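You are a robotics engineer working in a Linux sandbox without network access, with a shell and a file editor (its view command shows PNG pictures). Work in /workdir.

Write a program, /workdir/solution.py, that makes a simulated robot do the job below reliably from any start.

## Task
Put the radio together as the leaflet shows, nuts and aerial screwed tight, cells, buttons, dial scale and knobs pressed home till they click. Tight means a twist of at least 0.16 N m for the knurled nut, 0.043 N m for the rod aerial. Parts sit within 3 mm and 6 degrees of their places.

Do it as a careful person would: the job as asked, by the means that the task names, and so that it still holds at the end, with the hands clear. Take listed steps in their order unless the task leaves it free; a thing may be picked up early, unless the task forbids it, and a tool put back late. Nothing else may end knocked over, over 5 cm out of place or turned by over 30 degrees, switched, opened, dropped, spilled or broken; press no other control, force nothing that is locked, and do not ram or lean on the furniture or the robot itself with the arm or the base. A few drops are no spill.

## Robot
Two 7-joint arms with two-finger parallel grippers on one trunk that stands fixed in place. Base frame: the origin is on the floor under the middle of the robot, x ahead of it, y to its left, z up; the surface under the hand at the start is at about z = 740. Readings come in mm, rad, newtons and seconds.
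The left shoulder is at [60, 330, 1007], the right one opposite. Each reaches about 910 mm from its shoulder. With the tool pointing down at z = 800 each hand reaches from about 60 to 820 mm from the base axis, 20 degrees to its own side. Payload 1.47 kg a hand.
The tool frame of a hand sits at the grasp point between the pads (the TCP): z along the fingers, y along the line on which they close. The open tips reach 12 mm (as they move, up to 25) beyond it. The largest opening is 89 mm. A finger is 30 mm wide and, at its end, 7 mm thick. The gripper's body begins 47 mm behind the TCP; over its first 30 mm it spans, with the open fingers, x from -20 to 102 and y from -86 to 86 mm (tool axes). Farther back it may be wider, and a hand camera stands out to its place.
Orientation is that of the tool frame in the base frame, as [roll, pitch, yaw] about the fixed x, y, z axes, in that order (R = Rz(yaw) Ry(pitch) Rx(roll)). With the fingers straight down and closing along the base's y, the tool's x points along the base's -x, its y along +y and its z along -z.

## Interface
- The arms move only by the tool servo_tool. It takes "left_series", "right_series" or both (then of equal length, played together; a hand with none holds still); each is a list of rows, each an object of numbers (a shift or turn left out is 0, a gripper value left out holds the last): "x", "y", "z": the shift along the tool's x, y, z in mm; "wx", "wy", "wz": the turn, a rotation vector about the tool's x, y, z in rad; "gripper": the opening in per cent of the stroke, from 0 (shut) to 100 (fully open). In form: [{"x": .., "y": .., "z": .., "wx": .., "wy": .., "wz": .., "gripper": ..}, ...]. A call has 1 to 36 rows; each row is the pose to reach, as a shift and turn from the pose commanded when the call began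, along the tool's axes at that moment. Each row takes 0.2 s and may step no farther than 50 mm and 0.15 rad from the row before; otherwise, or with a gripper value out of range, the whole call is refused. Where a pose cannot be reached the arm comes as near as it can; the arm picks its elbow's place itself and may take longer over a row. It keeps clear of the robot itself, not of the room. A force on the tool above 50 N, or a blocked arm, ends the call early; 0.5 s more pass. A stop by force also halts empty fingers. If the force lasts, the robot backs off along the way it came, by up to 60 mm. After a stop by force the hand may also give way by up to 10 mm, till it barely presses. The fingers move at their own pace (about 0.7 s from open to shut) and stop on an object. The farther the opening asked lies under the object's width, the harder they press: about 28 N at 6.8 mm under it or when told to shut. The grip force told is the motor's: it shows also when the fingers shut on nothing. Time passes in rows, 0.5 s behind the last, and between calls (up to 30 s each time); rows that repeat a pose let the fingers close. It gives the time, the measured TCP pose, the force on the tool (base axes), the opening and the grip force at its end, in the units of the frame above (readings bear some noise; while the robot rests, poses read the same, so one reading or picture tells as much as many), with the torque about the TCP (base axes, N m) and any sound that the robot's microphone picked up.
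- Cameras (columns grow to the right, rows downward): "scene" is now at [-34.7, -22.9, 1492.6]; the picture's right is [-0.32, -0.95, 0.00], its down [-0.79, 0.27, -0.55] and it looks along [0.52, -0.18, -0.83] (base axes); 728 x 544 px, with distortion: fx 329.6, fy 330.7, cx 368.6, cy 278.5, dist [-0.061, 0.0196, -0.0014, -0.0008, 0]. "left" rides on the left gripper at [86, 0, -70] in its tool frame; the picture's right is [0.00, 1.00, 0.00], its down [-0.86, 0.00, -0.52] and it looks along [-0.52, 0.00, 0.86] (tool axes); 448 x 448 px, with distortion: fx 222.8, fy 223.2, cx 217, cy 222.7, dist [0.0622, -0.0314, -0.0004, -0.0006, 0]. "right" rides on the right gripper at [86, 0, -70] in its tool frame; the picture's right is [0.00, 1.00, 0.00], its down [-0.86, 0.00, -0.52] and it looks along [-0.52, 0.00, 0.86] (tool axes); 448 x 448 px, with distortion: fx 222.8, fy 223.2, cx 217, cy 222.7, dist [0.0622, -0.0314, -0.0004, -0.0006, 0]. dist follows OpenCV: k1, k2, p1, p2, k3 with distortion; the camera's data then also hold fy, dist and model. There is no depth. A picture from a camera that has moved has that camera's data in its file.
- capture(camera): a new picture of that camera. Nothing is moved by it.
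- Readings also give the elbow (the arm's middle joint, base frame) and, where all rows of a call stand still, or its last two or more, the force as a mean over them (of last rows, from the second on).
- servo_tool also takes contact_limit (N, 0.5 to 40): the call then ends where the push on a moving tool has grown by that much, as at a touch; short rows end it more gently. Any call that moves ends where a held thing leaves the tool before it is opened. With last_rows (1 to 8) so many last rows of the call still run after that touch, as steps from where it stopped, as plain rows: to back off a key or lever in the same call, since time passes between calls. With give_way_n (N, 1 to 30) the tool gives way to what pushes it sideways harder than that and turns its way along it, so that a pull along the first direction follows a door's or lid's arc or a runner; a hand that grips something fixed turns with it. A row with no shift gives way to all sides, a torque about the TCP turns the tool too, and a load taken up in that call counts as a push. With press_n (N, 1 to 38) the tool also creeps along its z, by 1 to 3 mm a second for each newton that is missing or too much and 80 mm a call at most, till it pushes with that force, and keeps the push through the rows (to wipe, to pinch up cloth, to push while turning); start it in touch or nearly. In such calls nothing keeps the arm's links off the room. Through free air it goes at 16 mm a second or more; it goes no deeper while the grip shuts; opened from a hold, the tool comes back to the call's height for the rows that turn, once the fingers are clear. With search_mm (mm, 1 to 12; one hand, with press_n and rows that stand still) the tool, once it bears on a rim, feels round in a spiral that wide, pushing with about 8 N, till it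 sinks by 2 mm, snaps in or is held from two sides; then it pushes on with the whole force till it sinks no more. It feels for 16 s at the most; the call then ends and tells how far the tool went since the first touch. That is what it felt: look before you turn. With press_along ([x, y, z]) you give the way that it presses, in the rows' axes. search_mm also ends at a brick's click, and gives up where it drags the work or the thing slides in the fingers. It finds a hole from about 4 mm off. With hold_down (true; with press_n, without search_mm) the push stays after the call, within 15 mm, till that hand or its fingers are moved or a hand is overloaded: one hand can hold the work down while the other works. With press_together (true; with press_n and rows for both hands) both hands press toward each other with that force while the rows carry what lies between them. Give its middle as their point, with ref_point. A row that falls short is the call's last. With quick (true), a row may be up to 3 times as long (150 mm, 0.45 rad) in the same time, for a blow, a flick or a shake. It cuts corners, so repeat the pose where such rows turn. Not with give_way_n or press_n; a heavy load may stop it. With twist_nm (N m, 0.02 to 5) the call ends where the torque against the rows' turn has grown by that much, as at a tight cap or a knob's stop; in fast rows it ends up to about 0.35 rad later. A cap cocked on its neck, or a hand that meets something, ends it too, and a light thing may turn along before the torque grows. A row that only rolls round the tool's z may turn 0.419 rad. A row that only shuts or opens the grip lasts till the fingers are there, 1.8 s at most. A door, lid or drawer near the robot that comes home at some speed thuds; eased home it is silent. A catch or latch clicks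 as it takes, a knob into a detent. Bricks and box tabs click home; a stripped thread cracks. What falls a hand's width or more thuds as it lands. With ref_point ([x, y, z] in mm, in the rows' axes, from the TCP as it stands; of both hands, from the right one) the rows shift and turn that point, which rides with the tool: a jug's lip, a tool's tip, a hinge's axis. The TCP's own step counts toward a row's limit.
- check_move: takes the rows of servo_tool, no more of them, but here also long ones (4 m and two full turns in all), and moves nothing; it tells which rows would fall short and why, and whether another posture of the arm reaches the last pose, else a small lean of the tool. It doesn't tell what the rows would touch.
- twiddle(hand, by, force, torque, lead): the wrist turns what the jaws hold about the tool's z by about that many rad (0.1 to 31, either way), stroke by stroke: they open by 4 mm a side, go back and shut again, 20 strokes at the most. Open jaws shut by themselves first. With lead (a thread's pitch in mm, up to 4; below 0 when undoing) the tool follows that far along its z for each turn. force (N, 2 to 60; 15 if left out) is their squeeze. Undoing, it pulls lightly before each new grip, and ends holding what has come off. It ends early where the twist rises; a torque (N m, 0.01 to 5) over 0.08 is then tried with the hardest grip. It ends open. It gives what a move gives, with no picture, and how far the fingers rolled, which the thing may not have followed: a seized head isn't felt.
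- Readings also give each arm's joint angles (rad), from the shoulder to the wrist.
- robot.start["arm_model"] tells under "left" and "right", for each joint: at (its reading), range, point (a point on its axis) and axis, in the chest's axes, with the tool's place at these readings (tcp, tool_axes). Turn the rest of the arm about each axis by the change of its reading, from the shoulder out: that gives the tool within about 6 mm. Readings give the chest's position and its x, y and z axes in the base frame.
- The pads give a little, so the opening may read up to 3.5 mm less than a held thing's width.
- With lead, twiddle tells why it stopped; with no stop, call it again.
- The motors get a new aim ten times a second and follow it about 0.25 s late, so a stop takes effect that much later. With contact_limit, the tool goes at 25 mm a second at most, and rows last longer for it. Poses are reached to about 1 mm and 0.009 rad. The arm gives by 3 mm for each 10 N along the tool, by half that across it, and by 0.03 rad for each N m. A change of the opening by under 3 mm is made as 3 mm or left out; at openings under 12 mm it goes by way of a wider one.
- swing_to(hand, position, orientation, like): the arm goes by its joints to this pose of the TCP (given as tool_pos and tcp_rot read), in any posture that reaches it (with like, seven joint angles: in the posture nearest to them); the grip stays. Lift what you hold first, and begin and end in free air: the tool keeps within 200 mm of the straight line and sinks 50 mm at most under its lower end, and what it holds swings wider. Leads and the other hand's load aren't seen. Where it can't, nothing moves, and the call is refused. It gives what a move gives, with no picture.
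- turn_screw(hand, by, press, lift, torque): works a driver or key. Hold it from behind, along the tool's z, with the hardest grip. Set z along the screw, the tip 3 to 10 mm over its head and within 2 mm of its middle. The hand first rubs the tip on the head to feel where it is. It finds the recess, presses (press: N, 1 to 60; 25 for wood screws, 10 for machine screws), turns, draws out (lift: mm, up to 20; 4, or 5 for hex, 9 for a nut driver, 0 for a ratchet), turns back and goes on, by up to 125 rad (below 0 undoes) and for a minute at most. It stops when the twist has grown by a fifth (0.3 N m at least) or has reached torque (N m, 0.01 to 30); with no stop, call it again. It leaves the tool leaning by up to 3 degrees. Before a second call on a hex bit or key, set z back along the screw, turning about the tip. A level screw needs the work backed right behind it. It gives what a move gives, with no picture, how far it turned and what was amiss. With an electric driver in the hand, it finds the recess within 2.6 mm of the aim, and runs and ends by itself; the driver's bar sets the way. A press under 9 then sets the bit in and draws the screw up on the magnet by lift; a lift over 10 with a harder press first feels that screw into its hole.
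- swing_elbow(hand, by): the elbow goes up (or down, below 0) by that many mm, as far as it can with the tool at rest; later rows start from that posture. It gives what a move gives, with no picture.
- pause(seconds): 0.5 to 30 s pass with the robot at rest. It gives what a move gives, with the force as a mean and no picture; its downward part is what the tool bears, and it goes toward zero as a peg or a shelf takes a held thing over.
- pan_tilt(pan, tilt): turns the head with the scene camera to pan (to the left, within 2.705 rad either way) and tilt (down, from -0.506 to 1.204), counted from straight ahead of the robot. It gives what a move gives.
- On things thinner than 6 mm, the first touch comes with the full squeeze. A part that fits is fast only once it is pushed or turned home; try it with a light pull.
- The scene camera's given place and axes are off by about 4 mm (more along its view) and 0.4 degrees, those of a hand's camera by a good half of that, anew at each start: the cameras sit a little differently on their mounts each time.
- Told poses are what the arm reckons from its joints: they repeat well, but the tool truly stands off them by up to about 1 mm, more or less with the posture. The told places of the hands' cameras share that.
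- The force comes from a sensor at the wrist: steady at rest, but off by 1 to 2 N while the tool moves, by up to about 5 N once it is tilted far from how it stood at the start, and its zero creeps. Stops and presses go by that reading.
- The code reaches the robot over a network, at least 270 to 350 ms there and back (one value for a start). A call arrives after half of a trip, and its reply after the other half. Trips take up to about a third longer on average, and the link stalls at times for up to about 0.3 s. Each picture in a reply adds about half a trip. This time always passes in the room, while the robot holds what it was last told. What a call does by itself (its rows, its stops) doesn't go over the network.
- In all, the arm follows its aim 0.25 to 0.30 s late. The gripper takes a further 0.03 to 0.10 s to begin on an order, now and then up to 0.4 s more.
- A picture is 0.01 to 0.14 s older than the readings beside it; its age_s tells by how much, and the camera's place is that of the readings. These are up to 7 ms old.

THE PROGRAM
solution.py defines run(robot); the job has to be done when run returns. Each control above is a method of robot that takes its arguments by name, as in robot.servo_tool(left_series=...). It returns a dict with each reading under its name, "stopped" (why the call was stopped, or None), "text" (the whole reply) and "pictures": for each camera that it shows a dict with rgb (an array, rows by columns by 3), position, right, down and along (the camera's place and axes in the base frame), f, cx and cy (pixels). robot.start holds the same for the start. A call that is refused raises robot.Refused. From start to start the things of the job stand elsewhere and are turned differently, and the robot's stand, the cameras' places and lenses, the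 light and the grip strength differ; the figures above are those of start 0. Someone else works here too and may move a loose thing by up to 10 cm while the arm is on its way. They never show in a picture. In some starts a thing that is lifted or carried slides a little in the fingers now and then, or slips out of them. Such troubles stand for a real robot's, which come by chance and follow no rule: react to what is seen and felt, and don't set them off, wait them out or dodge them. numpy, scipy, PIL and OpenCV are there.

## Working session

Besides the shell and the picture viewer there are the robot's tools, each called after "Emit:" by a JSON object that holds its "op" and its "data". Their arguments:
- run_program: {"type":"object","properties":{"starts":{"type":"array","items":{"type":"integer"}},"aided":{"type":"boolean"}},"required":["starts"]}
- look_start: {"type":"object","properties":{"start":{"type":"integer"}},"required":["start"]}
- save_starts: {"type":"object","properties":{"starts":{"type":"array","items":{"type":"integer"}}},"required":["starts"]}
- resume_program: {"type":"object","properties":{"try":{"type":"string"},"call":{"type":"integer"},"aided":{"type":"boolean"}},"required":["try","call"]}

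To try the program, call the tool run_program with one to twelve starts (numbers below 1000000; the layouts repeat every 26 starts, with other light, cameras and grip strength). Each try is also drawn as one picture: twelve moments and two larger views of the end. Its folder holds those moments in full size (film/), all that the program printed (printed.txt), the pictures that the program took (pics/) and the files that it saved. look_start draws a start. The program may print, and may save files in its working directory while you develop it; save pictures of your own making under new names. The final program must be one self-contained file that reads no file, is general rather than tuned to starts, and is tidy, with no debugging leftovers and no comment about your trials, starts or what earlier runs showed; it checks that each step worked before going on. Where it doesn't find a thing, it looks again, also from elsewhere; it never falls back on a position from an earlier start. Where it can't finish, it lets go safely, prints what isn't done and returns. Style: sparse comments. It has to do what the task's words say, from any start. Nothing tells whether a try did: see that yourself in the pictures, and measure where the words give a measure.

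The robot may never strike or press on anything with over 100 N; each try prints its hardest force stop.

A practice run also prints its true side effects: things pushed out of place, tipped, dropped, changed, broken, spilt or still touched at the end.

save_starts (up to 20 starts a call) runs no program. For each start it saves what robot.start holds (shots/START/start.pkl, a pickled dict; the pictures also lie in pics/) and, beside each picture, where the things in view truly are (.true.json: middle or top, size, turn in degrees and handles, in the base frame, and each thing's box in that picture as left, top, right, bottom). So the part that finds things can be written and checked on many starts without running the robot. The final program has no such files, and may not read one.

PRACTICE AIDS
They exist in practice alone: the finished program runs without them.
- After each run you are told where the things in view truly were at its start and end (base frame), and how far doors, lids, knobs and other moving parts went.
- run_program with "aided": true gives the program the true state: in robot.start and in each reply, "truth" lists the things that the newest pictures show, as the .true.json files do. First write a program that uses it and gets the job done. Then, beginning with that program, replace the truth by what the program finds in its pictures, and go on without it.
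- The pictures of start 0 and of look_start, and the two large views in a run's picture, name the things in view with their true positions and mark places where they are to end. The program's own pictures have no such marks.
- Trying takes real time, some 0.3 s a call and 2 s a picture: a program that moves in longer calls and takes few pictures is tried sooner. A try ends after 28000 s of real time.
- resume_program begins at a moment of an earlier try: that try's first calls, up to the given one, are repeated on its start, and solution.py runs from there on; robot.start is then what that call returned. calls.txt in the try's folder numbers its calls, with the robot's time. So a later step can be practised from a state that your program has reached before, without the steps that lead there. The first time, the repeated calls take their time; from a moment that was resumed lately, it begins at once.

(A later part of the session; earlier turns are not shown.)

View /workdir/tmp/a.png

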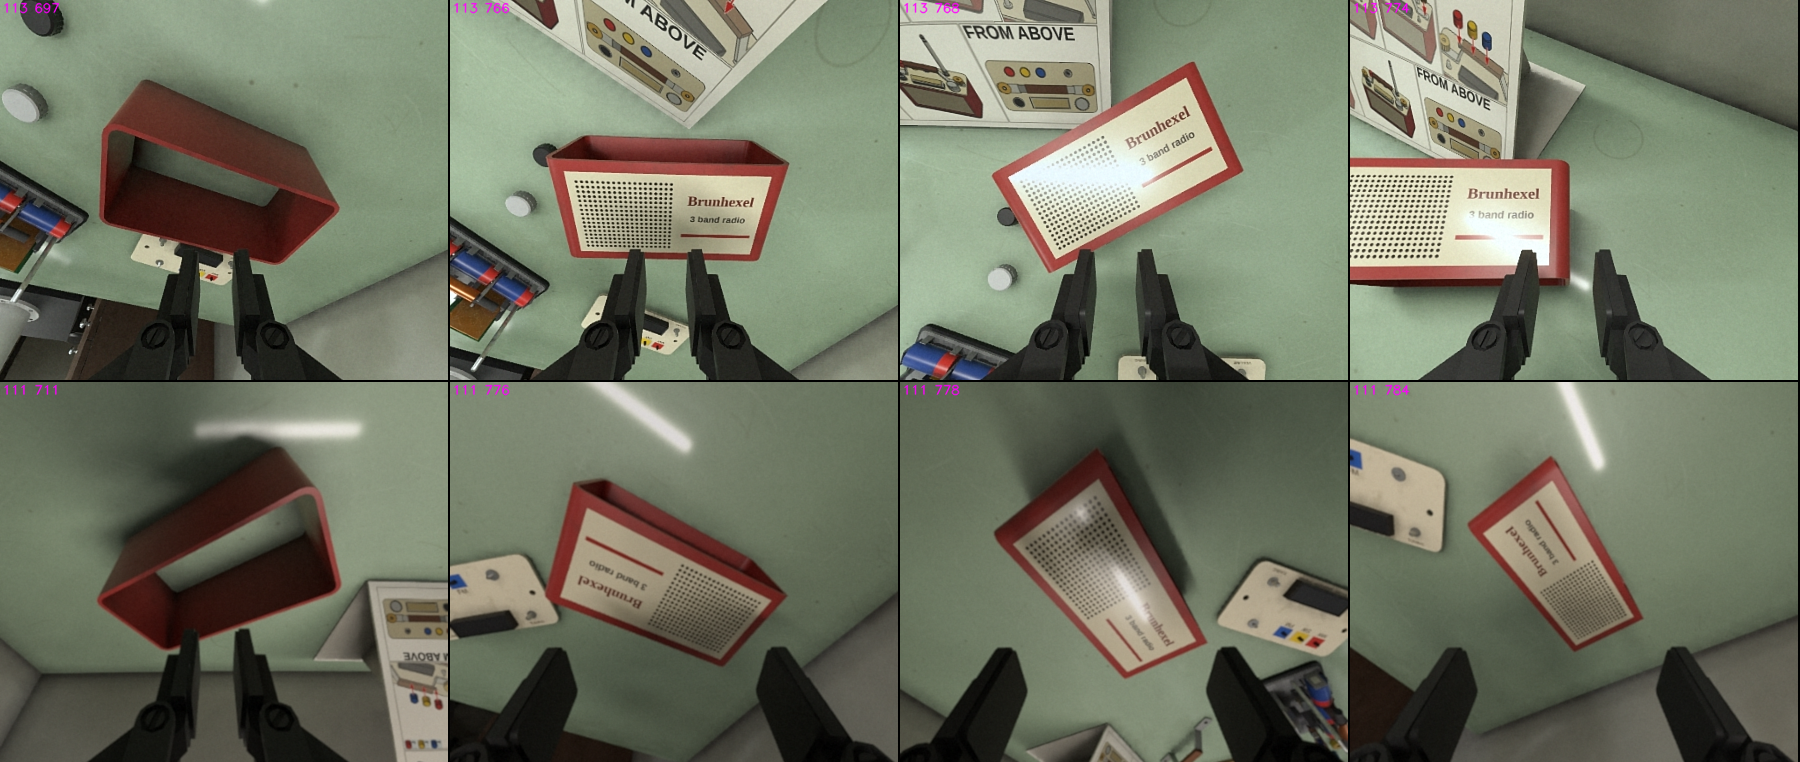

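```bash
cd /workdir && ls src && wc -l src/* && grep -n "def lift" -A90 src/70_hand.py
```

```text
10_base.py
15_colour.py
20_shape.py
30_parts.py
40_arm.py
50_vision.py
60_world.py
70_hand.py
80_steps.py
90_job.py
    77 src/10_base.py
    17 src/15_colour.py
   109 src/20_shape.py
   143 src/30_parts.py
   122 src/40_arm.py
   442 src/50_vision.py
   174 src/60_world.py
   280 src/70_hand.py
   152 src/80_steps.py
   735 src/90_job.py
  2251 total
261:    def lift(self):
262-        """Lifts what the fingers have closed on, after a light pull where it might be fast to the radio."""
263-        start, up, thing = self.aim, upward(self.aim), self.held
264-        pulls = (4, 8) if self.world.ground(thing.middle, thing.kind) > ALOFT else ()
265-        for height in pulls:
266-            self.servo([shifted(start, up * height)])
267-            print('  pull', self.tare[2] - self.force[2])  # dev
268-            fast = self.tare[2] - self.force[2] > (3.7 if thing.kind in ('cabinet', 'panel') else 2.4)
269-            if fast or self.width < self.held_width - 4:
270-                self.servo([start])
271-                self.let_go(self.held_width + 5)
272-                self.glide(shifted(start, up * 50))
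273-                raise Stuck(f'the {thing.kind} is fast to the radio') if fast else Trouble(f'the fingers have slid off the {thing.kind}')
274-        self.glide(*(shifted(start, up * height) for height in (max(pulls, default=4), 12, 40)))
275-
276-    def let_go(self, opening):
277-        self.held, self.askew = None, False
278-        self.servo([self.aim] * 2, opening)
279-
280-
```

```bash
cd /workdir && cat src/10_base.py src/70_hand.py
```

```text
"""Puts the radio kit together in the leaflet's order.

Parts are found by fitting their shapes to the hand cameras' pictures, lowered into place by feel, and checked
by depth and sight, by their click or by their twist. A step that goes wrong is looked at afresh and tried again."""

import collections
import functools
import itertools

import cv2
import numpy as np
from numpy.linalg import inv
from scipy.spatial import ConvexHull
from scipy.spatial.transform import Rotation

# Millimetres and radians throughout; a pose is a 4 x 4 matrix.
X, Y, Z = np.eye(3)
DEG = np.pi / 180


def unit(v):
    return v / np.maximum(np.linalg.norm(v, axis=-1, keepdims=True), 1e-12)


def rot(vector):
    return Rotation.from_rotvec(vector).as_matrix()


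def rotvec(R):
    return Rotation.from_matrix(R).as_rotvec()


def pose(p=(0, 0, 0), R=np.eye(3)):
    T = np.eye(4)
    T[:3, :3], T[:3, 3] = R, p
    return T


def turn(axis, degrees):
    return pose(R=rot(axis * degrees * DEG))


def apply(T, points):
    return np.asarray(points, float) @ T[:3, :3].T + T[:3, 3]


def shifted(T, by):
    return pose(by) @ T


def nudged(T, step):
    """T shifted by step[:3] and turned by step[3:] about its own origin, in the outer axes."""
    return pose(T[:3, 3] + step[:3], rot(step[3:]) @ T[:3, :3])


def step_between(A, B):
    return np.r_[B[:3, 3] - A[:3, 3], rotvec(B[:3, :3] @ A[:3, :3].T)]


def gap(A, B):
    """Distance in mm and angle in degrees between two poses."""
    step = step_between(A, B)
    return np.linalg.norm(step[:3]), np.linalg.norm(step[3:]) / DEG


def align(a, b):
    """The shortest turn that takes direction a to direction b."""
    axis = np.cross(a, b)
    if np.linalg.norm(axis) < 1e-9:
        return np.eye(3) if a @ b > 0 else rot(np.pi * unit(np.cross(a, X if abs(a[0]) < 0.9 else Y)))
    return rot(unit(axis) * np.arctan2(np.linalg.norm(axis), a @ b))


def heading(v):
    return np.arctan2(v[1], v[0]) / DEG


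# ---------------------------------------------------------------- hands

Hold = collections.namedtuple('Hold', 'cost hand tool part width opening')


def upward(tool):
    """The way out of a grip that is closest to straight up."""
    return unit(Z - tool[:3, 1] * tool[2, 1])


class Hand(Arm):
    """An arm that knows the table: it keeps clear of things, looks at them and carries them."""

    def __init__(self, robot, side, world):
        self.world, self.held, self.grip, self.held_width, self.other = world, None, None, 0, None
        self.clicks, self.tare, self.askew = 0, np.zeros(3), False
        super().__init__(robot, side)
        self.park = tool_pose((300, 430, 1060), 20) if side == 'left' else tool_pose((330, -640, 1060), -30)

    def read(self, reply):
        super().read(reply)
        self.clicks += any(sound in str(reply.get('heard')) for sound in ('snap', 'click'))
        self.leant = 'leant on' in reply['text']
        if self.held:
            self.held.pose = self.tool @ self.grip
        return reply

    def solve(self, targets, near=None, slack=0.15):
        """As for an arm, without the postures in which the wrist or the forearm would meet something."""
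        angles, strain = super().solve(targets, near, slack)
        _, axes, points = self.forward(angles)
        low = np.flatnonzero(np.isfinite(strain) & (points[:, 5, 2] < TABLE + 270))
        for back, aside in ((0, -20), (0, 20), (80, 0), (160, 0)) if len(low) else ():
            room = self.world.distances(points[low, 5] - axes[low, 4] * back + axes[low, 5] * aside, self.world.besides(self.held))
            strain[low[room < 70 - 60 * slack]] = np.inf
        return angles, strain

    def body(self):
        return [Thing('hand', self.tool, shape) for shape in (fingers(round(max(self.width, 0))), WRIST)]

    def surroundings(self, *without):
        return self.world.besides(self.held, *without) + (self.other.body() if self.other.held else [])

    def clearance(self, poses, opening=None, ignore=(), limit=30.0):
        shapes = fingers(round(max(self.width, 0) if opening is None else opening)), WRIST
        points = [shape.face for shape in shapes] + [shape.corners for shape in shapes]
        if self.held and opening is None:
            points += [apply(self.grip, self.held.shape.face[:800]), apply(self.grip, self.held.shape.corners)]
        points, things = np.concatenate(points).astype(np.float32), self.surroundings(*ignore)
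        for T in poses:
            if limit > -2:
                limit = self.world.clearance(apply(T, points), things, limit)
        return limit

    def check_load(self, reply):
        if self.held and (self.width < self.held_width - max(1.0, min(4, self.held_width / 2)) or 'left the' in str(reply['stopped'])):
            self.call('pause', seconds=0.8)
            kind, self.held_width, self.askew = self.held.kind, self.width, self.width > 1
            self.held = self.held if self.askew else None
            raise Trouble(f'the {kind} has {"turned in" if self.askew else "slipped out of"} the {self.side} hand')

    def check(self, reply):
        """Whether a free move got to its end; raises where it met something or the load is gone."""
        self.check_load(reply)
        if reply['stopped'] and 'left the' not in reply['stopped']:
            raise Trouble(f'the {self.side} hand was stopped: {reply["stopped"]}')
        return not reply['stopped']

    def glide(self, *targets, step=30, opening=None):
        poses = [T for A, B in zip((self.aim, *targets), targets) for T in between(A, B, step, 0.12)]
        if not self.check(self.servo(poses, opening)):
            self.check(self.servo(between(self.aim, targets[-1], step, 0.12), opening))

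    def approach(self, target, opening=None):
        """A straight move that feels its way where room gets short."""
        poses = [self.aim, *between(self.aim, target)]
        room = [self.clearance([T], opening, limit=7) for T in poses]
        tight = next((k for k, free in enumerate(room) if free < room[0] - 2), None)
        if tight is None:
            return self.glide(target, step=35, opening=opening)
        print('  tight', np.round(room))  # dev
        self.glide(poses[tight - 1], opening=opening)
        if self.touch(target, 6) > 3:
            self.glide(poses[tight - 1])
            raise Trouble(f'the {self.side} hand met something on its way')

    def creep(self, target):
        """A short move, with the arm's lag made up for."""
        if gap(self.aim, target)[0] > 12:
            raise Trouble('the place has moved away under the hand')
        self.glide(target, step=3)
        miss = step_between(self.tool, target) * (1, 1, 0, 0, 0, 0)
        if np.linalg.norm(miss) > 0.55:
            self.glide(nudged(self.aim, 0.8 * miss))

    def open_to(self, opening):
        if abs(self.width - opening) > 1.5:
            self.servo([self.aim], opening)

    def posture(self, target):
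        """Joint angles for a pose, near the present ones where that strains the arm no more than need be."""
        (fresh, fresh_strain), (near, near_strain) = self.solve(target, None, 0.28), self.solve(target, self.joints, 0.28)
        if np.isinf(min(fresh_strain[0], near_strain[0])):
            raise Trouble(f'the {self.side} hand cannot reach {target[:3, 3].round()}')
        return near[0] if near_strain[0] < fresh_strain[0] + 0.5 else fresh[0]

    def raised(self, T, joints, height):
        """The pose lifted to a height and moved in or out as far as reach asks, with its joint angles."""
        if T[2, 3] >= height:
            return T, joints
        inward = (self.shoulder - T[:3, 3]) * (1, 1, 0)
        inward = unit(inward) * np.sign(np.linalg.norm(inward) - 450)
        poses = [shifted(T, Z * (height - T[2, 3]) + inward * d) for d in (0, 15, 30, 50, 80, 120)]
        angles, strain = self.solve(poses, joints)
        best = np.argmin(strain + 0.1 * np.arange(len(poses)))
        return poses[best], angles[best]

    def route(self, target, goal, height):
        """The poses and joint angles by which to swing to a target at a height, and the tool's path through them."""
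        (A, start), (B, end) = stops = [self.raised(self.tool, self.joints, height), self.raised(target, goal, height)]
        middle = self.forward((start + end)[None] / 2)[0][0]
        if np.linalg.norm((middle - (A + B) / 2)[:3, 3]) > 110:
            stops.insert(1, self.raised(middle, (start + end) / 2, height))
        angles = [np.linspace(a, b, 3 + int(np.abs(b - a).max() * 5 + gap(S, T)[0] / 25)) for (S, a), (T, b) in zip(stops, stops[1:])]
        return stops, self.forward(np.concatenate(angles))[0]

    def go(self, target):
        """Moves to a pose in free air, over whatever stands in the way."""
        goal = self.posture(target)
        if not self.other.held and np.linalg.norm(self.other.tool[:3, 3] - target[:3, 3]) < 500 and target is not self.park:
            self.other.rest()
        margin = min(12, self.clearance([self.tool, target]) - 1.5)
        if np.abs(goal - self.joints).max() < 0.5 and self.clearance(between(self.tool, target)) > margin:
            return self.approach(target)
        routes = []
        for height in range(870, 1100, 30):
            ((A, _), *stops), path = self.route(target, goal, height)
            B, room = stops[-1][0], self.clearance(path)
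            if room > 5:
                spare = min(room - 22, self.clearance(between(self.tool, A, 15) + between(B, target, 15)) - margin)
            else:
                spare, stops, path = -99, stops[-1:], []
            routes.append((spare + height / 50, A, B, stops, path))
            if spare > 0:
                break
        _, A, B, stops, path = max(routes, key=lambda route: route[0])
        spare > 0 or print('  UNFREE', [round(route[0] - 17.4 - 0.6 * k) for k, route in enumerate(routes)])  # dev
        if A is not self.tool:
            self.approach(A)
        if self.held and self.held.kind in ROUND + ROLLERS and len(path):
            # A part that rolls is carried gently: flung from a swing, it could leave the table.
            self.glide(*path[1:-1], B)
            print('  carried', len(path), round(gap(self.tool, B)[0], 1), (stops[-1][1] - self.joints).round(2))  # dev
            stops = [(T, joints) for T, joints in stops[-1:] if np.abs(joints - self.joints).max() > 0.25 or gap(self.tool, T)[0] > 2.5]
        try:
            for T, joints in stops:
                self.check(self.swing(T, joints))
        except Refusal:
            self.glide(*path[1:-1], B)
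        if B is not target:
            self.approach(target)

    def rest(self):
        if gap(self.tool, self.park)[0] > 20:
            self.go(self.park)

    def look(self, target=None):
        if target is not None:
            self.go(target)
        view = View(self, self.robot.capture(camera=self.side)['pictures'][self.side])
        self.tool = view.tool
        if self.held:
            self.held.pose = self.tool @ self.grip
        return view

    def viewpoints(self, point, distance, pitches, ignore):
        """Reachable poses with the point in the clear half of the picture, the handiest first, each with its line of sight."""
        poses = [tool_pose(point, a, p) @ pose(-MOUNT[:3, 3] - distance * unit(np.array([-0.38, 0, 1]))) for p in pitches for a in range(0, 360, 30)]
        angles, strain = self.solve(poses)
        cost = strain + 0.08 * np.abs(angles - self.joints).max(1) + self.world.doubt * RANDOM.random(len(poses)) / 3
        for k in np.argsort(cost)[:np.isfinite(cost).sum()]:
            eye = (poses[k] @ MOUNT)[:3, 3]
            blocked = any(thing.shape.hides(apply(inv(thing.pose), [point]), apply(inv(thing.pose), eye))[0] for thing in self.world.besides(*ignore))
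            if not blocked and self.clearance([poses[k]]) > 15:
                yield poses[k], unit(eye - point)

    def look_round(self, point, distance, count, ignore, pitches=(0, 25, 50)):
        """Yields a growing list of pictures of a point, each from another side."""
        views, sights = [], []
        for _ in range(count):
            options = self.viewpoints(point, distance, pitches, ignore)
            target, sight = next(((T, s) for T, s in options if all(s @ other < 0.91 for other in sights)), (None, Z))
            if target is not None or not views:
                views.append(self.look(target))
                sights.append(sight)
                yield views

    def best_hold(self, offers, near=None, suits=None, ignore=()):
        """The best of (cost, tool pose, part pose, width) that is in reach, has room for the fingers and has not failed twice, or None."""
        if not offers:
            return None
        angles, strain = self.solve([offer[1] for offer in offers])
        costs = strain + [cost + (self.world.doubt * RANDOM.random() if near is None else min(sum(gap(near, tool)), 40) / 16) for cost, tool, _, _ in offers]
        failed = np.array([sum(np.less(gap(offer[1], T), (8, 18)).all() for T in self.world.failures) for offer in offers])
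        costs += np.where(failed < 2, 2.0 * failed, np.inf)
        best, least = None, np.inf
        for k in np.argsort(costs)[:200]:
            if costs[k] >= least:
                break
            _, tool, part, width = offers[k]
            if suits and not suits(inv(tool) @ part, width):
                continue
            for play in (18, 10, 6):
                opening = min(width + play, STROKE)
                way = [shifted(tool, upward(tool) * d) for d in (6, 18, 36, 60)]
                room = self.clearance(way, opening, ignore, 2.5 * self.clearance([tool], opening, ignore, 1.2))
                cost = costs[k] + (18 - play) / 12 + (3 - room) / 2 + 8 * (room < 0.5)
                if room > -2 and cost < least and np.isfinite(self.solve(way[-1], angles[k])[1][0]):
                    best, least = Hold(cost, self, tool, part, width, opening), cost
                if room > 2.5:
                    break
        return best

    def touch(self, target, force, step=5.0):
        """Moves slowly in a straight line till a touch; returns how far short of the target it ended.

        A stop that leaves no force on the tool counts only once the hand gets no farther."""
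        way, self.tare, short = unit(target[:3, 3] - self.aim[:3, 3]), self.force, np.inf
        while True:
            reply = self.servo(between(self.aim, target, step), contact_limit=force)
            self.check_load(reply)
            before, short = short, (target[:3, 3] - self.tool[:3, 3]) @ way
            if self.leant:
                return np.inf
            if not reply['stopped'] or short < 2.5 or short > before - 1.5 or (self.tare - self.force) @ way > 1.5:
                return short

    def push_way(self):
        """The way to press for a plumb force, since the arm gives outward under load."""
        return unit(0.4 * unit((self.shoulder - self.aim[:3, 3]) * (1, 1, 0)) - Z)

    def bear_down(self, poses, force):
        return self.servo(poses, press_n=force, press_along=(self.push_way() @ self.aim[:3, :3]).tolist())

    def ease_off(self):
        """Takes back a push, which outlasts its call."""
        for _ in range(4):
            if self.force[2] > 2.5:
                self.servo([shifted(self.aim, -(0.55 * self.force[2] + 1) * self.push_way())])

    def close_on(self, thing, hold):
        """Shuts the fingers, which centre and square the part between them; they may ride over a board's edges and take its components."""
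        self.servo([self.aim] * 2, 0)
        if not min(hold.width - 3.5, 15 if thing.kind in BOARDS else STROKE) < self.width < hold.width + 2.5:
            raise Trouble(f'the fingers found {self.width} mm, not the {thing.kind}')
        grip = inv(hold.tool) @ hold.part
        miss = step_between(np.eye(4), inv(self.tool) @ hold.tool) * (1, 0, 1, 0, 1, 0)
        self.held, self.grip, self.held_width = thing, nudged(np.eye(4), miss) @ grip, self.width
        thing.pose = self.tool @ self.grip

    def lift(self):
        """Lifts what the fingers have closed on, after a light pull where it might be fast to the radio."""
        start, up, thing = self.aim, upward(self.aim), self.held
        pulls = (4, 8) if self.world.ground(thing.middle, thing.kind) > ALOFT else ()
        for height in pulls:
            self.servo([shifted(start, up * height)])
            print('  pull', self.tare[2] - self.force[2])  # dev
            fast = self.tare[2] - self.force[2] > (3.7 if thing.kind in ('cabinet', 'panel') else 2.4)
            if fast or self.width < self.held_width - 4:
                self.servo([start])
                self.let_go(self.held_width + 5)
                self.glide(shifted(start, up * 50))
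                raise Stuck(f'the {thing.kind} is fast to the radio') if fast else Trouble(f'the fingers have slid off the {thing.kind}')
        self.glide(*(shifted(start, up * height) for height in (max(pulls, default=4), 12, 40)))

    def let_go(self, opening):
        self.held, self.askew = None, False
        self.servo([self.aim] * 2, opening)
```

```bash
cd /workdir && cat src/60_world.py src/80_steps.py
```

```text
# ---------------------------------------------------------------- what lies where

LARGE = ['tray', 'leaflet', 'cabinet', 'panel', 'chassis', 'handle']
SMALL = ['cell', 'cell', 'cell', 'rod', 'speaker', 'amplifier', 'tuner', 'dial scale', 'nut', 'nut',
         'red button', 'blue button', 'yellow button', 'tuning knob', 'volume knob', 'transformer', 'aerial']
GOOD = 0.35


def around(point, radius):
    return lambda points: np.linalg.norm((points - point)[..., :2], axis=-1) < radius


def levelled(T, height=TABLE):
    return pose((*T[:2, 3], height)) @ turn(Z, heading(T[:3, 0]))


def unspun(thing):
    """A round part's pose, spun about its axis so that its y axis is level."""
    R = thing.pose[:3, :3]
    if thing.kind in ROLLERS or thing.kind in ROUND:
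        axis = R[:, 0 if thing.kind in ROLLERS else 2]
        y = unit(np.cross(Z, axis) + 1e-6 * R[:, 1])
        R = np.c_[axis, y, np.cross(axis, y)] if thing.kind in ROLLERS else np.c_[np.cross(y, axis), y, axis]
    return pose(thing.pose[:3, 3], rot(rotvec(R)))


def right_way(thing, views, others, before):
    """The thing as found, or its look-alike the other way round or up where the pictures speak for that."""
    kind = thing.kind
    if kind == 'dial scale':
        up = thing if thing.pose[2, 2] > 0 else settle(Thing(kind, upside_down(thing)), views, others, 0.05 * (thing.pose[2, 2] > -0.9999) + 1e-3)
        if blank_side(up.pose, views):
            thing.pose = upside_down(thing) if up is thing else thing.pose
        else:
            thing.pose = max((up.pose @ S for S in spins(Z, 2)), key=lambda T: redness(kind, T, views))
    elif kind in TWO_WAY:
        flipped = settle(Thing(kind, thing.pose @ turn(Z, 180), thing.shape), views, others, 0.03 * (abs(thing.pose[2, :3]).max() < 0.9999))
        if kind in TELLS and abs(facing(thing, views)) > 0.03:
            return thing if facing(thing, views) > 0 else flipped
        return max((thing, flipped), key=lambda find: find.quality if before is None else find.pose[:3, 0] @ before[:3, 0])
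    elif kind in BOARDS and not racked(thing):
        thing.pose = board_way(thing, views, before)
    elif kind in CAPS and bore_down(thing, views) < 0:
        thing.pose = upside_down(thing)
    elif kind == 'nut':
        flipped = settle(Thing(kind, upside_down(thing)), views, others, 0.1 * (abs(thing.pose[2, :3]).max() < 0.9999))
        return max((thing, flipped), key=lambda find: find.quality * sum(len(view.visible_edges(find.shape, find.pose, others)) for view in views))
    return thing


class World:
    def __init__(self):
        self.things, self.doubt, self.failures = [Thing(kind) for kind in LARGE + SMALL], 0, []
        self.table = np.array([600, -290])  # its middle, roughly, till it is measured

    def first(self, kind):
        return next(thing for thing in self.things if thing.kind == kind)

    def besides(self, *these):
        return [thing for thing in self.things if thing not in these and thing.pose is not None]

    def radio(self):
        return [thing for thing in self.besides() if thing.mounted]

    def from_edge(self, points):
        """How far inside the table's outline points are."""
        return (TABLE_SIZE / 2 - np.abs(points[..., :2] - self.table)).min(-1)

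    def measure_table(self, views):
        """Places the table's outline where it takes in the most of the table's colour and the least else."""
        points = np.concatenate([view.table_points(np.argwhere(view.fingers == 0)[::2, ::-1])[:, :2] for view in views])
        votes = np.concatenate([view.on_table[view.fingers == 0][::2] > 4.6 for view in views]) - 0.35
        xs, ys = np.arange(-100, 1400, 6), np.arange(-1400, 1000, 6)
        total, count = (np.histogram2d(*points.T, (xs, ys), weights=weights)[0] for weights in (votes, None))
        merit = cv2.blur(total / np.maximum(count, 1), (TABLE_SIZE[::-1] // 6).tolist(), borderType=cv2.BORDER_CONSTANT)
        i, j = np.unravel_index(merit.argmax(), merit.shape)
        self.table = np.array([xs[i], ys[j]])

    def move_radio(self, base, T):
        change = T @ inv(base.pose)
        for thing in self.radio():
            thing.pose = change @ thing.pose

    def close_up(self):
        """From here on the chassis stands for itself with the cabinet on, and what is inside is out of sight."""
        for thing in self.besides(self.first('chassis')):
            thing.pose = None if thing.mounted else thing.pose
        self.first('chassis').shape = shape_of('case')

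    def decks(self, kind):
        """The things on which a part of this kind may lie, each with the height of its top."""
        return [(thing, thing.pose[2, 3] + DECKS[thing.kind]) for thing in self.besides()
                if thing.kind in DECKS and thing.kind != kind and kind not in FLAT]

    def levels(self, kind):
        """The heights at which a part may rest: on the table, on a deck or on what stands on the chassis."""
        return [TABLE, *(top for _, top in self.decks(kind))] * 4 + [TABLE + height for height in (24, 37, 51, 64, 80, 92, 110) if self.radio()]

    def ground(self, points, kind, below=np.inf):
        height = np.full(np.shape(points)[:-1], TABLE)
        for deck, top in self.decks(kind):
            if top < below:
                height = np.maximum(height, top * (np.abs(apply(inv(deck.pose), points)[..., :2]) < deck.shape.high[:2]).all(-1))
        return height

    def laid_flat(self, thing):
        """The nearest pose in which one of the thing's axes is plumb and it lies on the ground if it nearly does."""
        T = unspun(thing)
        axis = T[:3, np.abs(T[2, :3]).argmax()]
        flat = Thing(thing.kind, pose(thing.middle, align(axis, Z * np.sign(axis[2])) @ T[:3, :3]) @ pose(-thing.shape.middle))
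        height = lowest(flat) - self.ground(thing.middle, thing.kind, thing.middle[2])
        return shifted(flat.pose, -Z * height * (height < 4))

    def find(self, thing, views, inside=lambda points: True, least=GOOD / 2, enough=GOOD + 0.1):
        """Searches the free pixels for a thing, and moves it to the best find if that is good enough."""
        best, others, tray = Thing(thing.kind), self.besides(thing), self.first('tray')
        home = tray.pose @ HOMES[thing.kind] if tray.pose is not None and thing.kind in HOMES else None
        hints = [T for T in (thing.pose, home, thing.seat) if T is not None and inside(T[:3, 3])]
        for count, keep, lean in ((1500, 6, 0), (4000, 10, 0.5), (4000, 10, 0.15)):
            if best.quality < enough:
                found = search(thing.kind, views, self, inside, others, () if lean else hints, count, keep, lean * (thing.kind not in FLAT))
                found = [find for find in found if find.quality > best.quality + lean / 10 and (thing.kind not in BOARDS or find.pose[2, 2] > -0.7)]
                best = found[0] if found else best
        if best.pose is None:
            return False
        if thing.kind in BOARDS:
            best = right_way(best, views, others, thing.pose)
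        if thing.kind not in FLAT and not racked(best):
            flat = settle(Thing(thing.kind, self.laid_flat(best)), views, others)
            if flat.quality > best.quality - (0.1 if gap(flat.pose, unspun(best))[1] < (20 if thing.kind in CAPS else 6) else 0.03):
                flat.pose, best = self.laid_flat(flat), flat
        best = right_way(best, views, others, thing.pose)
        if best.quality >= least:
            thing.pose, thing.quality = shifted(unspun(best), Z * max(0, TABLE - lowest(best))), best.quality
        return best.quality >= least

    def discover(self, things, views):
        """Finds things in turn; what is known and each good find are kept out of the searches, and a weak find yields to a better one."""
        known = self.besides(*things)
        for thing in things:
            for view in views:
                view.cover(known)
            thing.pose, thing.quality = None, 0
            if self.find(thing, views) and (thing.quality > GOOD or thing.kind in LARGE):
                known.append(thing)
        finds = [thing for thing in things if thing.pose is not None]
        for thing in [weak for weak, other in itertools.permutations(finds, 2) if weak not in known and other.quality > weak.quality and other.contains(weak.middle)]:
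            thing.pose, thing.quality = None, 0

    def room(self, points, thing):
        """How far points, seen from above, lie from the table's edge and from all but one thing."""
        flat = points * (1, 1, 0)
        gaps = [other.shape.distance(apply(inv(other.pose), flat + Z * (lowest(other) + 3))) for other in self.besides(thing)]
        return np.min([self.from_edge(points), *gaps], axis=0)

    def distances(self, points, things):
        """How far each point is from the table, the walls and things."""
        walls = (self.table - points[:, :2]) * (1, -1) + TABLE_SIZE / 2
        return np.min([points[:, 2] - TABLE, *walls.T, *(thing.shape.distance(apply(inv(thing.pose), points)) for thing in things)], axis=0)

    def clearance(self, points, things, limit=30.0):
        """How far points stay from the table, the walls and things, up to the limit."""
        low, high = points.min(0), points.max(0)
        least = min(limit, *self.distances(np.array([low, high]), []))
        for thing in things:
            shape, middle = thing.shape, thing.middle
            if np.linalg.norm(middle - np.clip(middle, low, high)) < shape.radius + least:
                local = apply(inv(thing.pose), points)
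                local = local[(np.abs(local - shape.middle) < shape.high - shape.middle + max(least, 0)).all(1)]
                if len(local):
                    least = min(least, shape.distance(local[::len(local) // 4000 + 1]).min())
        return least


# ---------------------------------------------------------------- the leaflet

def spins(axis, count):
    return [turn(axis, 360 * k / count) for k in range(count)]


def holding(tip, width, azimuths=(0, 180), pitches=(0,)):
    """Tool poses in a part's frame that put the fingertips at a point."""
    return [tool_pose(tip, a, p) @ pose((0, 0, -fingertip(width))) for a in azimuths for p in pitches]


SYMMETRY = {'transformer': [A @ B for A in spins(Z, 2) for B in (np.eye(4), pose(21.8 * Z) @ turn(X, 180))],
            'handle': spins(Z, 2), 'speaker': spins(Z, 4), 'cell': spins(X, 36),
            'rod': [A @ B for A in spins(Z, 2) for B in spins(X, 36)], **{kind: spins(Z, 24) for kind in ROUND}}
DIAMETERS = {'red button': 16, 'yellow button': 16, 'blue button': 16, 'volume knob': 22, 'tuning knob': 28}
# Parts that are large enough for both hands at once: lying the wrong way, they are turned in the air.
PASSED = ('speaker', *BOARDS, 'handle', 'dial scale', 'aerial')

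# Where a part can be pinched to move it about: the middle, the closing axis, the width and how deep the tips may go.
PINCHES = {
    'transformer': [((0, 0, 13), Y, 13, 7), ((0, 0, 13), X, 24, 7)],
    'speaker': [((0, 0, 17), turn(Z, a)[:3, 0], 26.2, 3.7) for a in (0, 22, 45, 67)] + [((0, -19, 1.3), X, 58, 7)],
    'amplifier': [((0, 0, z), X, 44, 7) for z in (14, 30, 52)] + [((0, 0, 35), Z, 70, 7), ((0, -5, 35), X, 31, 4), ((0, -5, 35), Z, 31, 4)],
    'tuner': [((0, 0, z), X, 56, 7) for z in (12, 24, 44)] + [((0, 0, 30), Z, 60, 7), ((0, -5, 30), X, 42.4, 4), ((0, -5, 30), Z, 19, 4)],
    'cell': [((0, 0, 0), Y, 25.2, 7), ((0, 0, 0), X, 49.6, 7)], 'rod': [((0, 0, 0), Y, 12.8, 2.4), ((39, 0, 0), Y, 10, 2.4)],
    'cabinet': [((x, s * 44.15, 80), Y, 3.7, 10) for s in SIDES for x in (0, -30, 30)] + [((s * 87.15, 0, 78), X, 3.7, 12) for s in SIDES],
    'panel': [((0, -28, 15.5), Y, 23.3, 5), ((0, -28, 15.5), X, 73.3, 5)],
    'handle': [((0, 0, 34), Y, 15.6, 7), ((68, 0, 2), Y, 16.2, 7), ((70, 0, 2), Z, 4, 6.5)],
    'nut': [((0, 0, 8.5), Y, 22, 5)], 'dial scale': [((0, 0, 1.75), X, 68, 3), ((0, 0, 1.75), Y, 18, 3)], 'aerial': [((0, 0, 27), Y, 9, 6)],
    **{kind: [((0, 0, 7), Y, width, 5.5)] for kind, width in DIAMETERS.items()}}


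class Step:
    """A part's place on the chassis or the panel, how it is held on the way there and how it is made fast.

    The part first meets the radio at the height 'entry' over its seat; the hand lets go 'short' of the seat.
    A part that hides the radio from the camera is first held 'back' by so much."""

    def __init__(self, kind, base, seat, width, holds, entry, finish='set', short=0, turns=(np.eye(4),), play=5, back=0):
        self.kind, self.base, self.seat, self.width, self.holds = kind, base, seat, width, holds
        self.entry, self.finish, self.short, self.turns, self.play, self.back = entry, finish, short, turns, play, back
        self.thing, self.turned, self.urged, self.done = None, 0, False, False


def leaflet_steps():
    speaker = pose((-38, -35.35, 40)) @ turn(X, -90)
    cap = lambda kind, x, y, z, entry: Step(kind, 'panel', pose((x, y, z)), DIAMETERS[kind], holding((0, 3 * np.sign(y), 5), DIAMETERS[kind], (90, 270)), entry, 'press', 3, play=3.5)
    return [
        Step('transformer', 'chassis', pose((-42, 1, 11)), 13, holding((-4, 0, 14.5), 13, (0,)), 4, play=4),
        Step('speaker', 'chassis', speaker, 58, [inv(speaker) @ T for T in holding((-38, -34, 46), 58, (90, 270))], 31),
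        Step('amplifier', 'chassis', pose((38, -3, 11)), 1.6, holding((0, 0, 54), 1.6), 26.5, play=7),
        Step('tuner', 'chassis', pose((40, -28, 11)), 1.6, holding((0, 0, 44), 1.6), 26.5, play=6),
        *(Step('cell', 'chassis', pose((x, 25, 23.6)), 25.2, holding((-x / 10, 0, -3), 25.2, {-53: (0,), 0: (0, 180), 53: (180,)}[x], (0, -9)), 51, 'press', 10, [turn(X, -14)], 4) for x in CELL_XS),
        Step('rod', 'chassis', pose((0, 25, 56.6)), 12.8, holding((0, 0, -2.4), 12.8), 9),
        Step('cabinet', 'chassis', pose((0, 0, 6)), 3.7, [T for s in SIDES for T in holding((0, s * 44.15, 72), 3.7, pitches=(0, 15, 30))], 107),
        Step('panel', 'chassis', pose((0, 0, 88.8)), 23.3, holding((0, -28, 10.7), 23.3), 19, back=75),
        Step('handle', 'panel', pose((0, 0, 9.2)), 15.6, holding((0, 0, 28), 15.6), 15),
        *(Step('nut', 'panel', pose((x, 0, 12.9)), 22, holding((0, 0, 5.5), 22, (0,)), 11.3, 'screw', 6, spins(Z, 12)) for x in STUD_XS),
        *(cap(kind, x, 29, 10.2, 6.3) for kind, x in zip(CAPS, STEM_XS)),
        Step('dial scale', 'panel', pose((0, -28, 19.3)), 68, holding((0, 0, -0.5), 68, (90, 270)), 4, 'press', 2.5),
        cap('volume knob', -60, -28, 10, 10), cap('tuning knob', 60, -28, 10, 10),
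        Step('aerial', 'panel', pose((44, 29, 11.3)), 9, holding((0, 0, 50), 9, (0,)), 7.7, 'screw', 5, spins(Z, 12))]


def leaning(tool):
    """Degrees by which a tool's fingers are off the plumb line."""
    return np.arccos(np.clip(-tool[2, 2], -1, 1)) / DEG


def grounded(thing, R):
    """The pose with these axes that puts a part's middle over the origin and its lowest point level with it."""
    return pose(-R @ thing.shape.middle * (1, 1, 0) - Z * (thing.shape.corners @ R[2]).min(), R)


def ways_down(thing, grip):
    """The ways to set a held part down, best upright, each with its cost, the part's pose when let go and its pose at rest."""
    tool, ways = inv(grip), []
    y, tips = tool[:3, 1], apply(tool, box(-15.2, 15.2, -9, 9, 20, 24.5))
    if thing.kind in BOARDS and abs(y[1]) > 0.9:
        # Held by its faces, a board is stood down leaning, and sinks onto its back.
        return [(0, grounded(thing, rot(-0.5 * X)), grounded(thing, align(-Y, Z)))]
    for up, lean in itertools.product(UPS[thing.kind], (0, -10, 10, -20, 20, -32, 32)):
        if abs(up @ y) < 0.45 and (abs(lean) <= 20 or thing.kind in CAPS and up is Z):
            rest = align(up, Z)
            R = align(rest @ rot(y * lean * DEG) @ unit(up - y * (up @ y)), Z) @ rest
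            if -30 <= np.arctan2(R[2] @ tool[:3, 0], -R[2] @ tool[:3, 2]) / DEG <= 60:
                T = grounded(thing, R)
                drop = max(0, -apply(T, tips)[:, 2].min() + 0.5)
                cost = (1 - up[2]) * (0.2 if thing.kind in PASSED else 6) + abs(lean) / 15 + drop / 1.5
                ways.append((cost, shifted(T, Z * drop), grounded(thing, rest)))
    return sorted(ways, key=lambda way: way[0])


def loose_offers(thing):
    """Ways to pick a part up as it lies, with the fingers' low corner just over the ground or, for a thin part, on it."""
    offers, ground = [], lowest(thing)
    for S, (middle, axis, width, depth), sign in itertools.product(SYMMETRY.get(thing.kind, [np.eye(4)]), PINCHES[thing.kind], SIDES):
        part = thing.pose @ S
        if thing.kind in BOARDS and middle[1] and part[2, 1] > -0.9:
            continue  # its components do not face up
        middle, y = apply(part, middle), sign * part[:3, :3] @ axis
        if abs(y[2]) > 0.45 or sign < 0 and thing.kind in ROUND or thing.kind in ROLLERS and axis is X and part[2, 2] < 0.99:
            continue
        down, thin = unit(y * y[2] - Z), middle[2] < ground + 3
        for (degrees, shift), reach in itertools.product([(0, 0), (0, 9), (0, -9)] + ([] if thin else [(20, 0), (35, 0), (50, 0), (-12, 0), (-25, 0)]), {depth, 2.4}):
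            R, pitch = np.c_[np.cross(y, down), y, down] @ rot(Y * degrees * DEG), abs(degrees) * DEG
            height = middle[2] - ground - (-1.3 if thin else 1.4) - abs(y[2]) * (width / 2 + 7)
            inside = min(reach, height / (np.cos(pitch) + np.sin(pitch)))
            aside = np.sign(degrees) * max(0, 15.2 - (height - inside * np.cos(pitch)) / np.sin(pitch)) if pitch else shift
            tool = pose(middle, R) @ pose((aside, 0, inside - fingertip(width)))
            ways = ways_down(thing, inv(tool) @ part) if inside > 0.5 else []
            if ways:
                lever = np.linalg.norm((middle - thing.middle)[:2])
                offers.append((ways[0][0] + pitch + abs(shift) / 12 + 3 * abs(y[2]) + max(0, 4 - inside) / 2 + (depth - reach) / 10 + lever / 25, tool, part, width))
    return offers


def rough_offers(thing, square):
    """Ways to get just some of a part between the fingers, at every 30 degrees from a heading."""
    points, ground, offers = apply(thing.pose, thing.shape.face[:600]), lowest(thing), []
    for azimuth, pitch, shift in itertools.product(square + np.arange(0, 360, 30), (0, -6, -12, -25, 20, 35, 50), range(-40, 41, 4)):
        height = ground + 15.2 * abs(np.sin(pitch * DEG)) + (-1.0 if thing.middle[2] < ground + 3 else 1.0)
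        tips = tool_pose(np.r_[thing.middle[:2], height] + turn(Z, azimuth)[:3, 0] * shift, azimuth, pitch)
        x, y, z = apply(inv(tips), points).T
        y = y[(np.abs(x) < 15.2) & (z < 0)]
        if len(y) > 0.12 * len(points) and (width := np.ptp(y)) < STROKE - 8:
            offers.append((2 - 2 * len(y) / len(points), tips @ pose((0, y.min() + width / 2, -fingertip(width))), thing.pose, width))
    return offers


def sweeps(thing, way):
    """Poses of the shut fingers just behind a part from which, moved a level way, they take it along; each with its cost."""
    points, side, shut = apply(thing.pose, thing.shape.face[:200]) - thing.middle, np.cross(Z, way), fingers(0)
    behind = thing.middle + way * ((points @ way).min() - 20)
    shadow = behind + points - np.outer(points @ way - 3, way)
    for quarter, lean in itertools.product((0, 90, 180, 270), range(-50, 51, 10)):
        tool = turn(way, lean) @ tool_pose(0 * Z, heading(way) + quarter) @ pose(-fingertip(0) * Z)
        tool = shifted(tool, np.r_[behind[:2], lowest(thing) - apply(tool, shut.corners)[:, 2].min()])
        for T in (shifted(tool, side * aside + Z * height) for aside in range(-24, 25, 3) for height in (1, 5, 9)):
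            met = points[shut.distance(apply(inv(T), shadow)) < 0] @ side
            if len(met) > 0.08 * len(points):
                yield max(met.min(), -met.max(), -3) / 3 - 2 * len(met) / len(points), T


def meetings(step, seatings, grip, width):
    """The ways in which the right hand can join the left on a part: the cost, the hold and the part's symmetric turn."""
    left = apply(inv(grip), np.r_[WRIST.face, fingers(round(width + 16)).face[::2], fingers(round(width)).face[::2]])
    right = WRIST, fingers(round(step.width)), fingers(round(step.width + 18))
    return [(cost, hold, S) for cost, hold in seatings for S in SYMMETRY.get(step.kind, [np.eye(4)])[::1 + 2 * (step.kind in ROUND)]
            if all(shape.distance(apply(inv(S @ hold), left)).min() > 4 for shape in right)]
```

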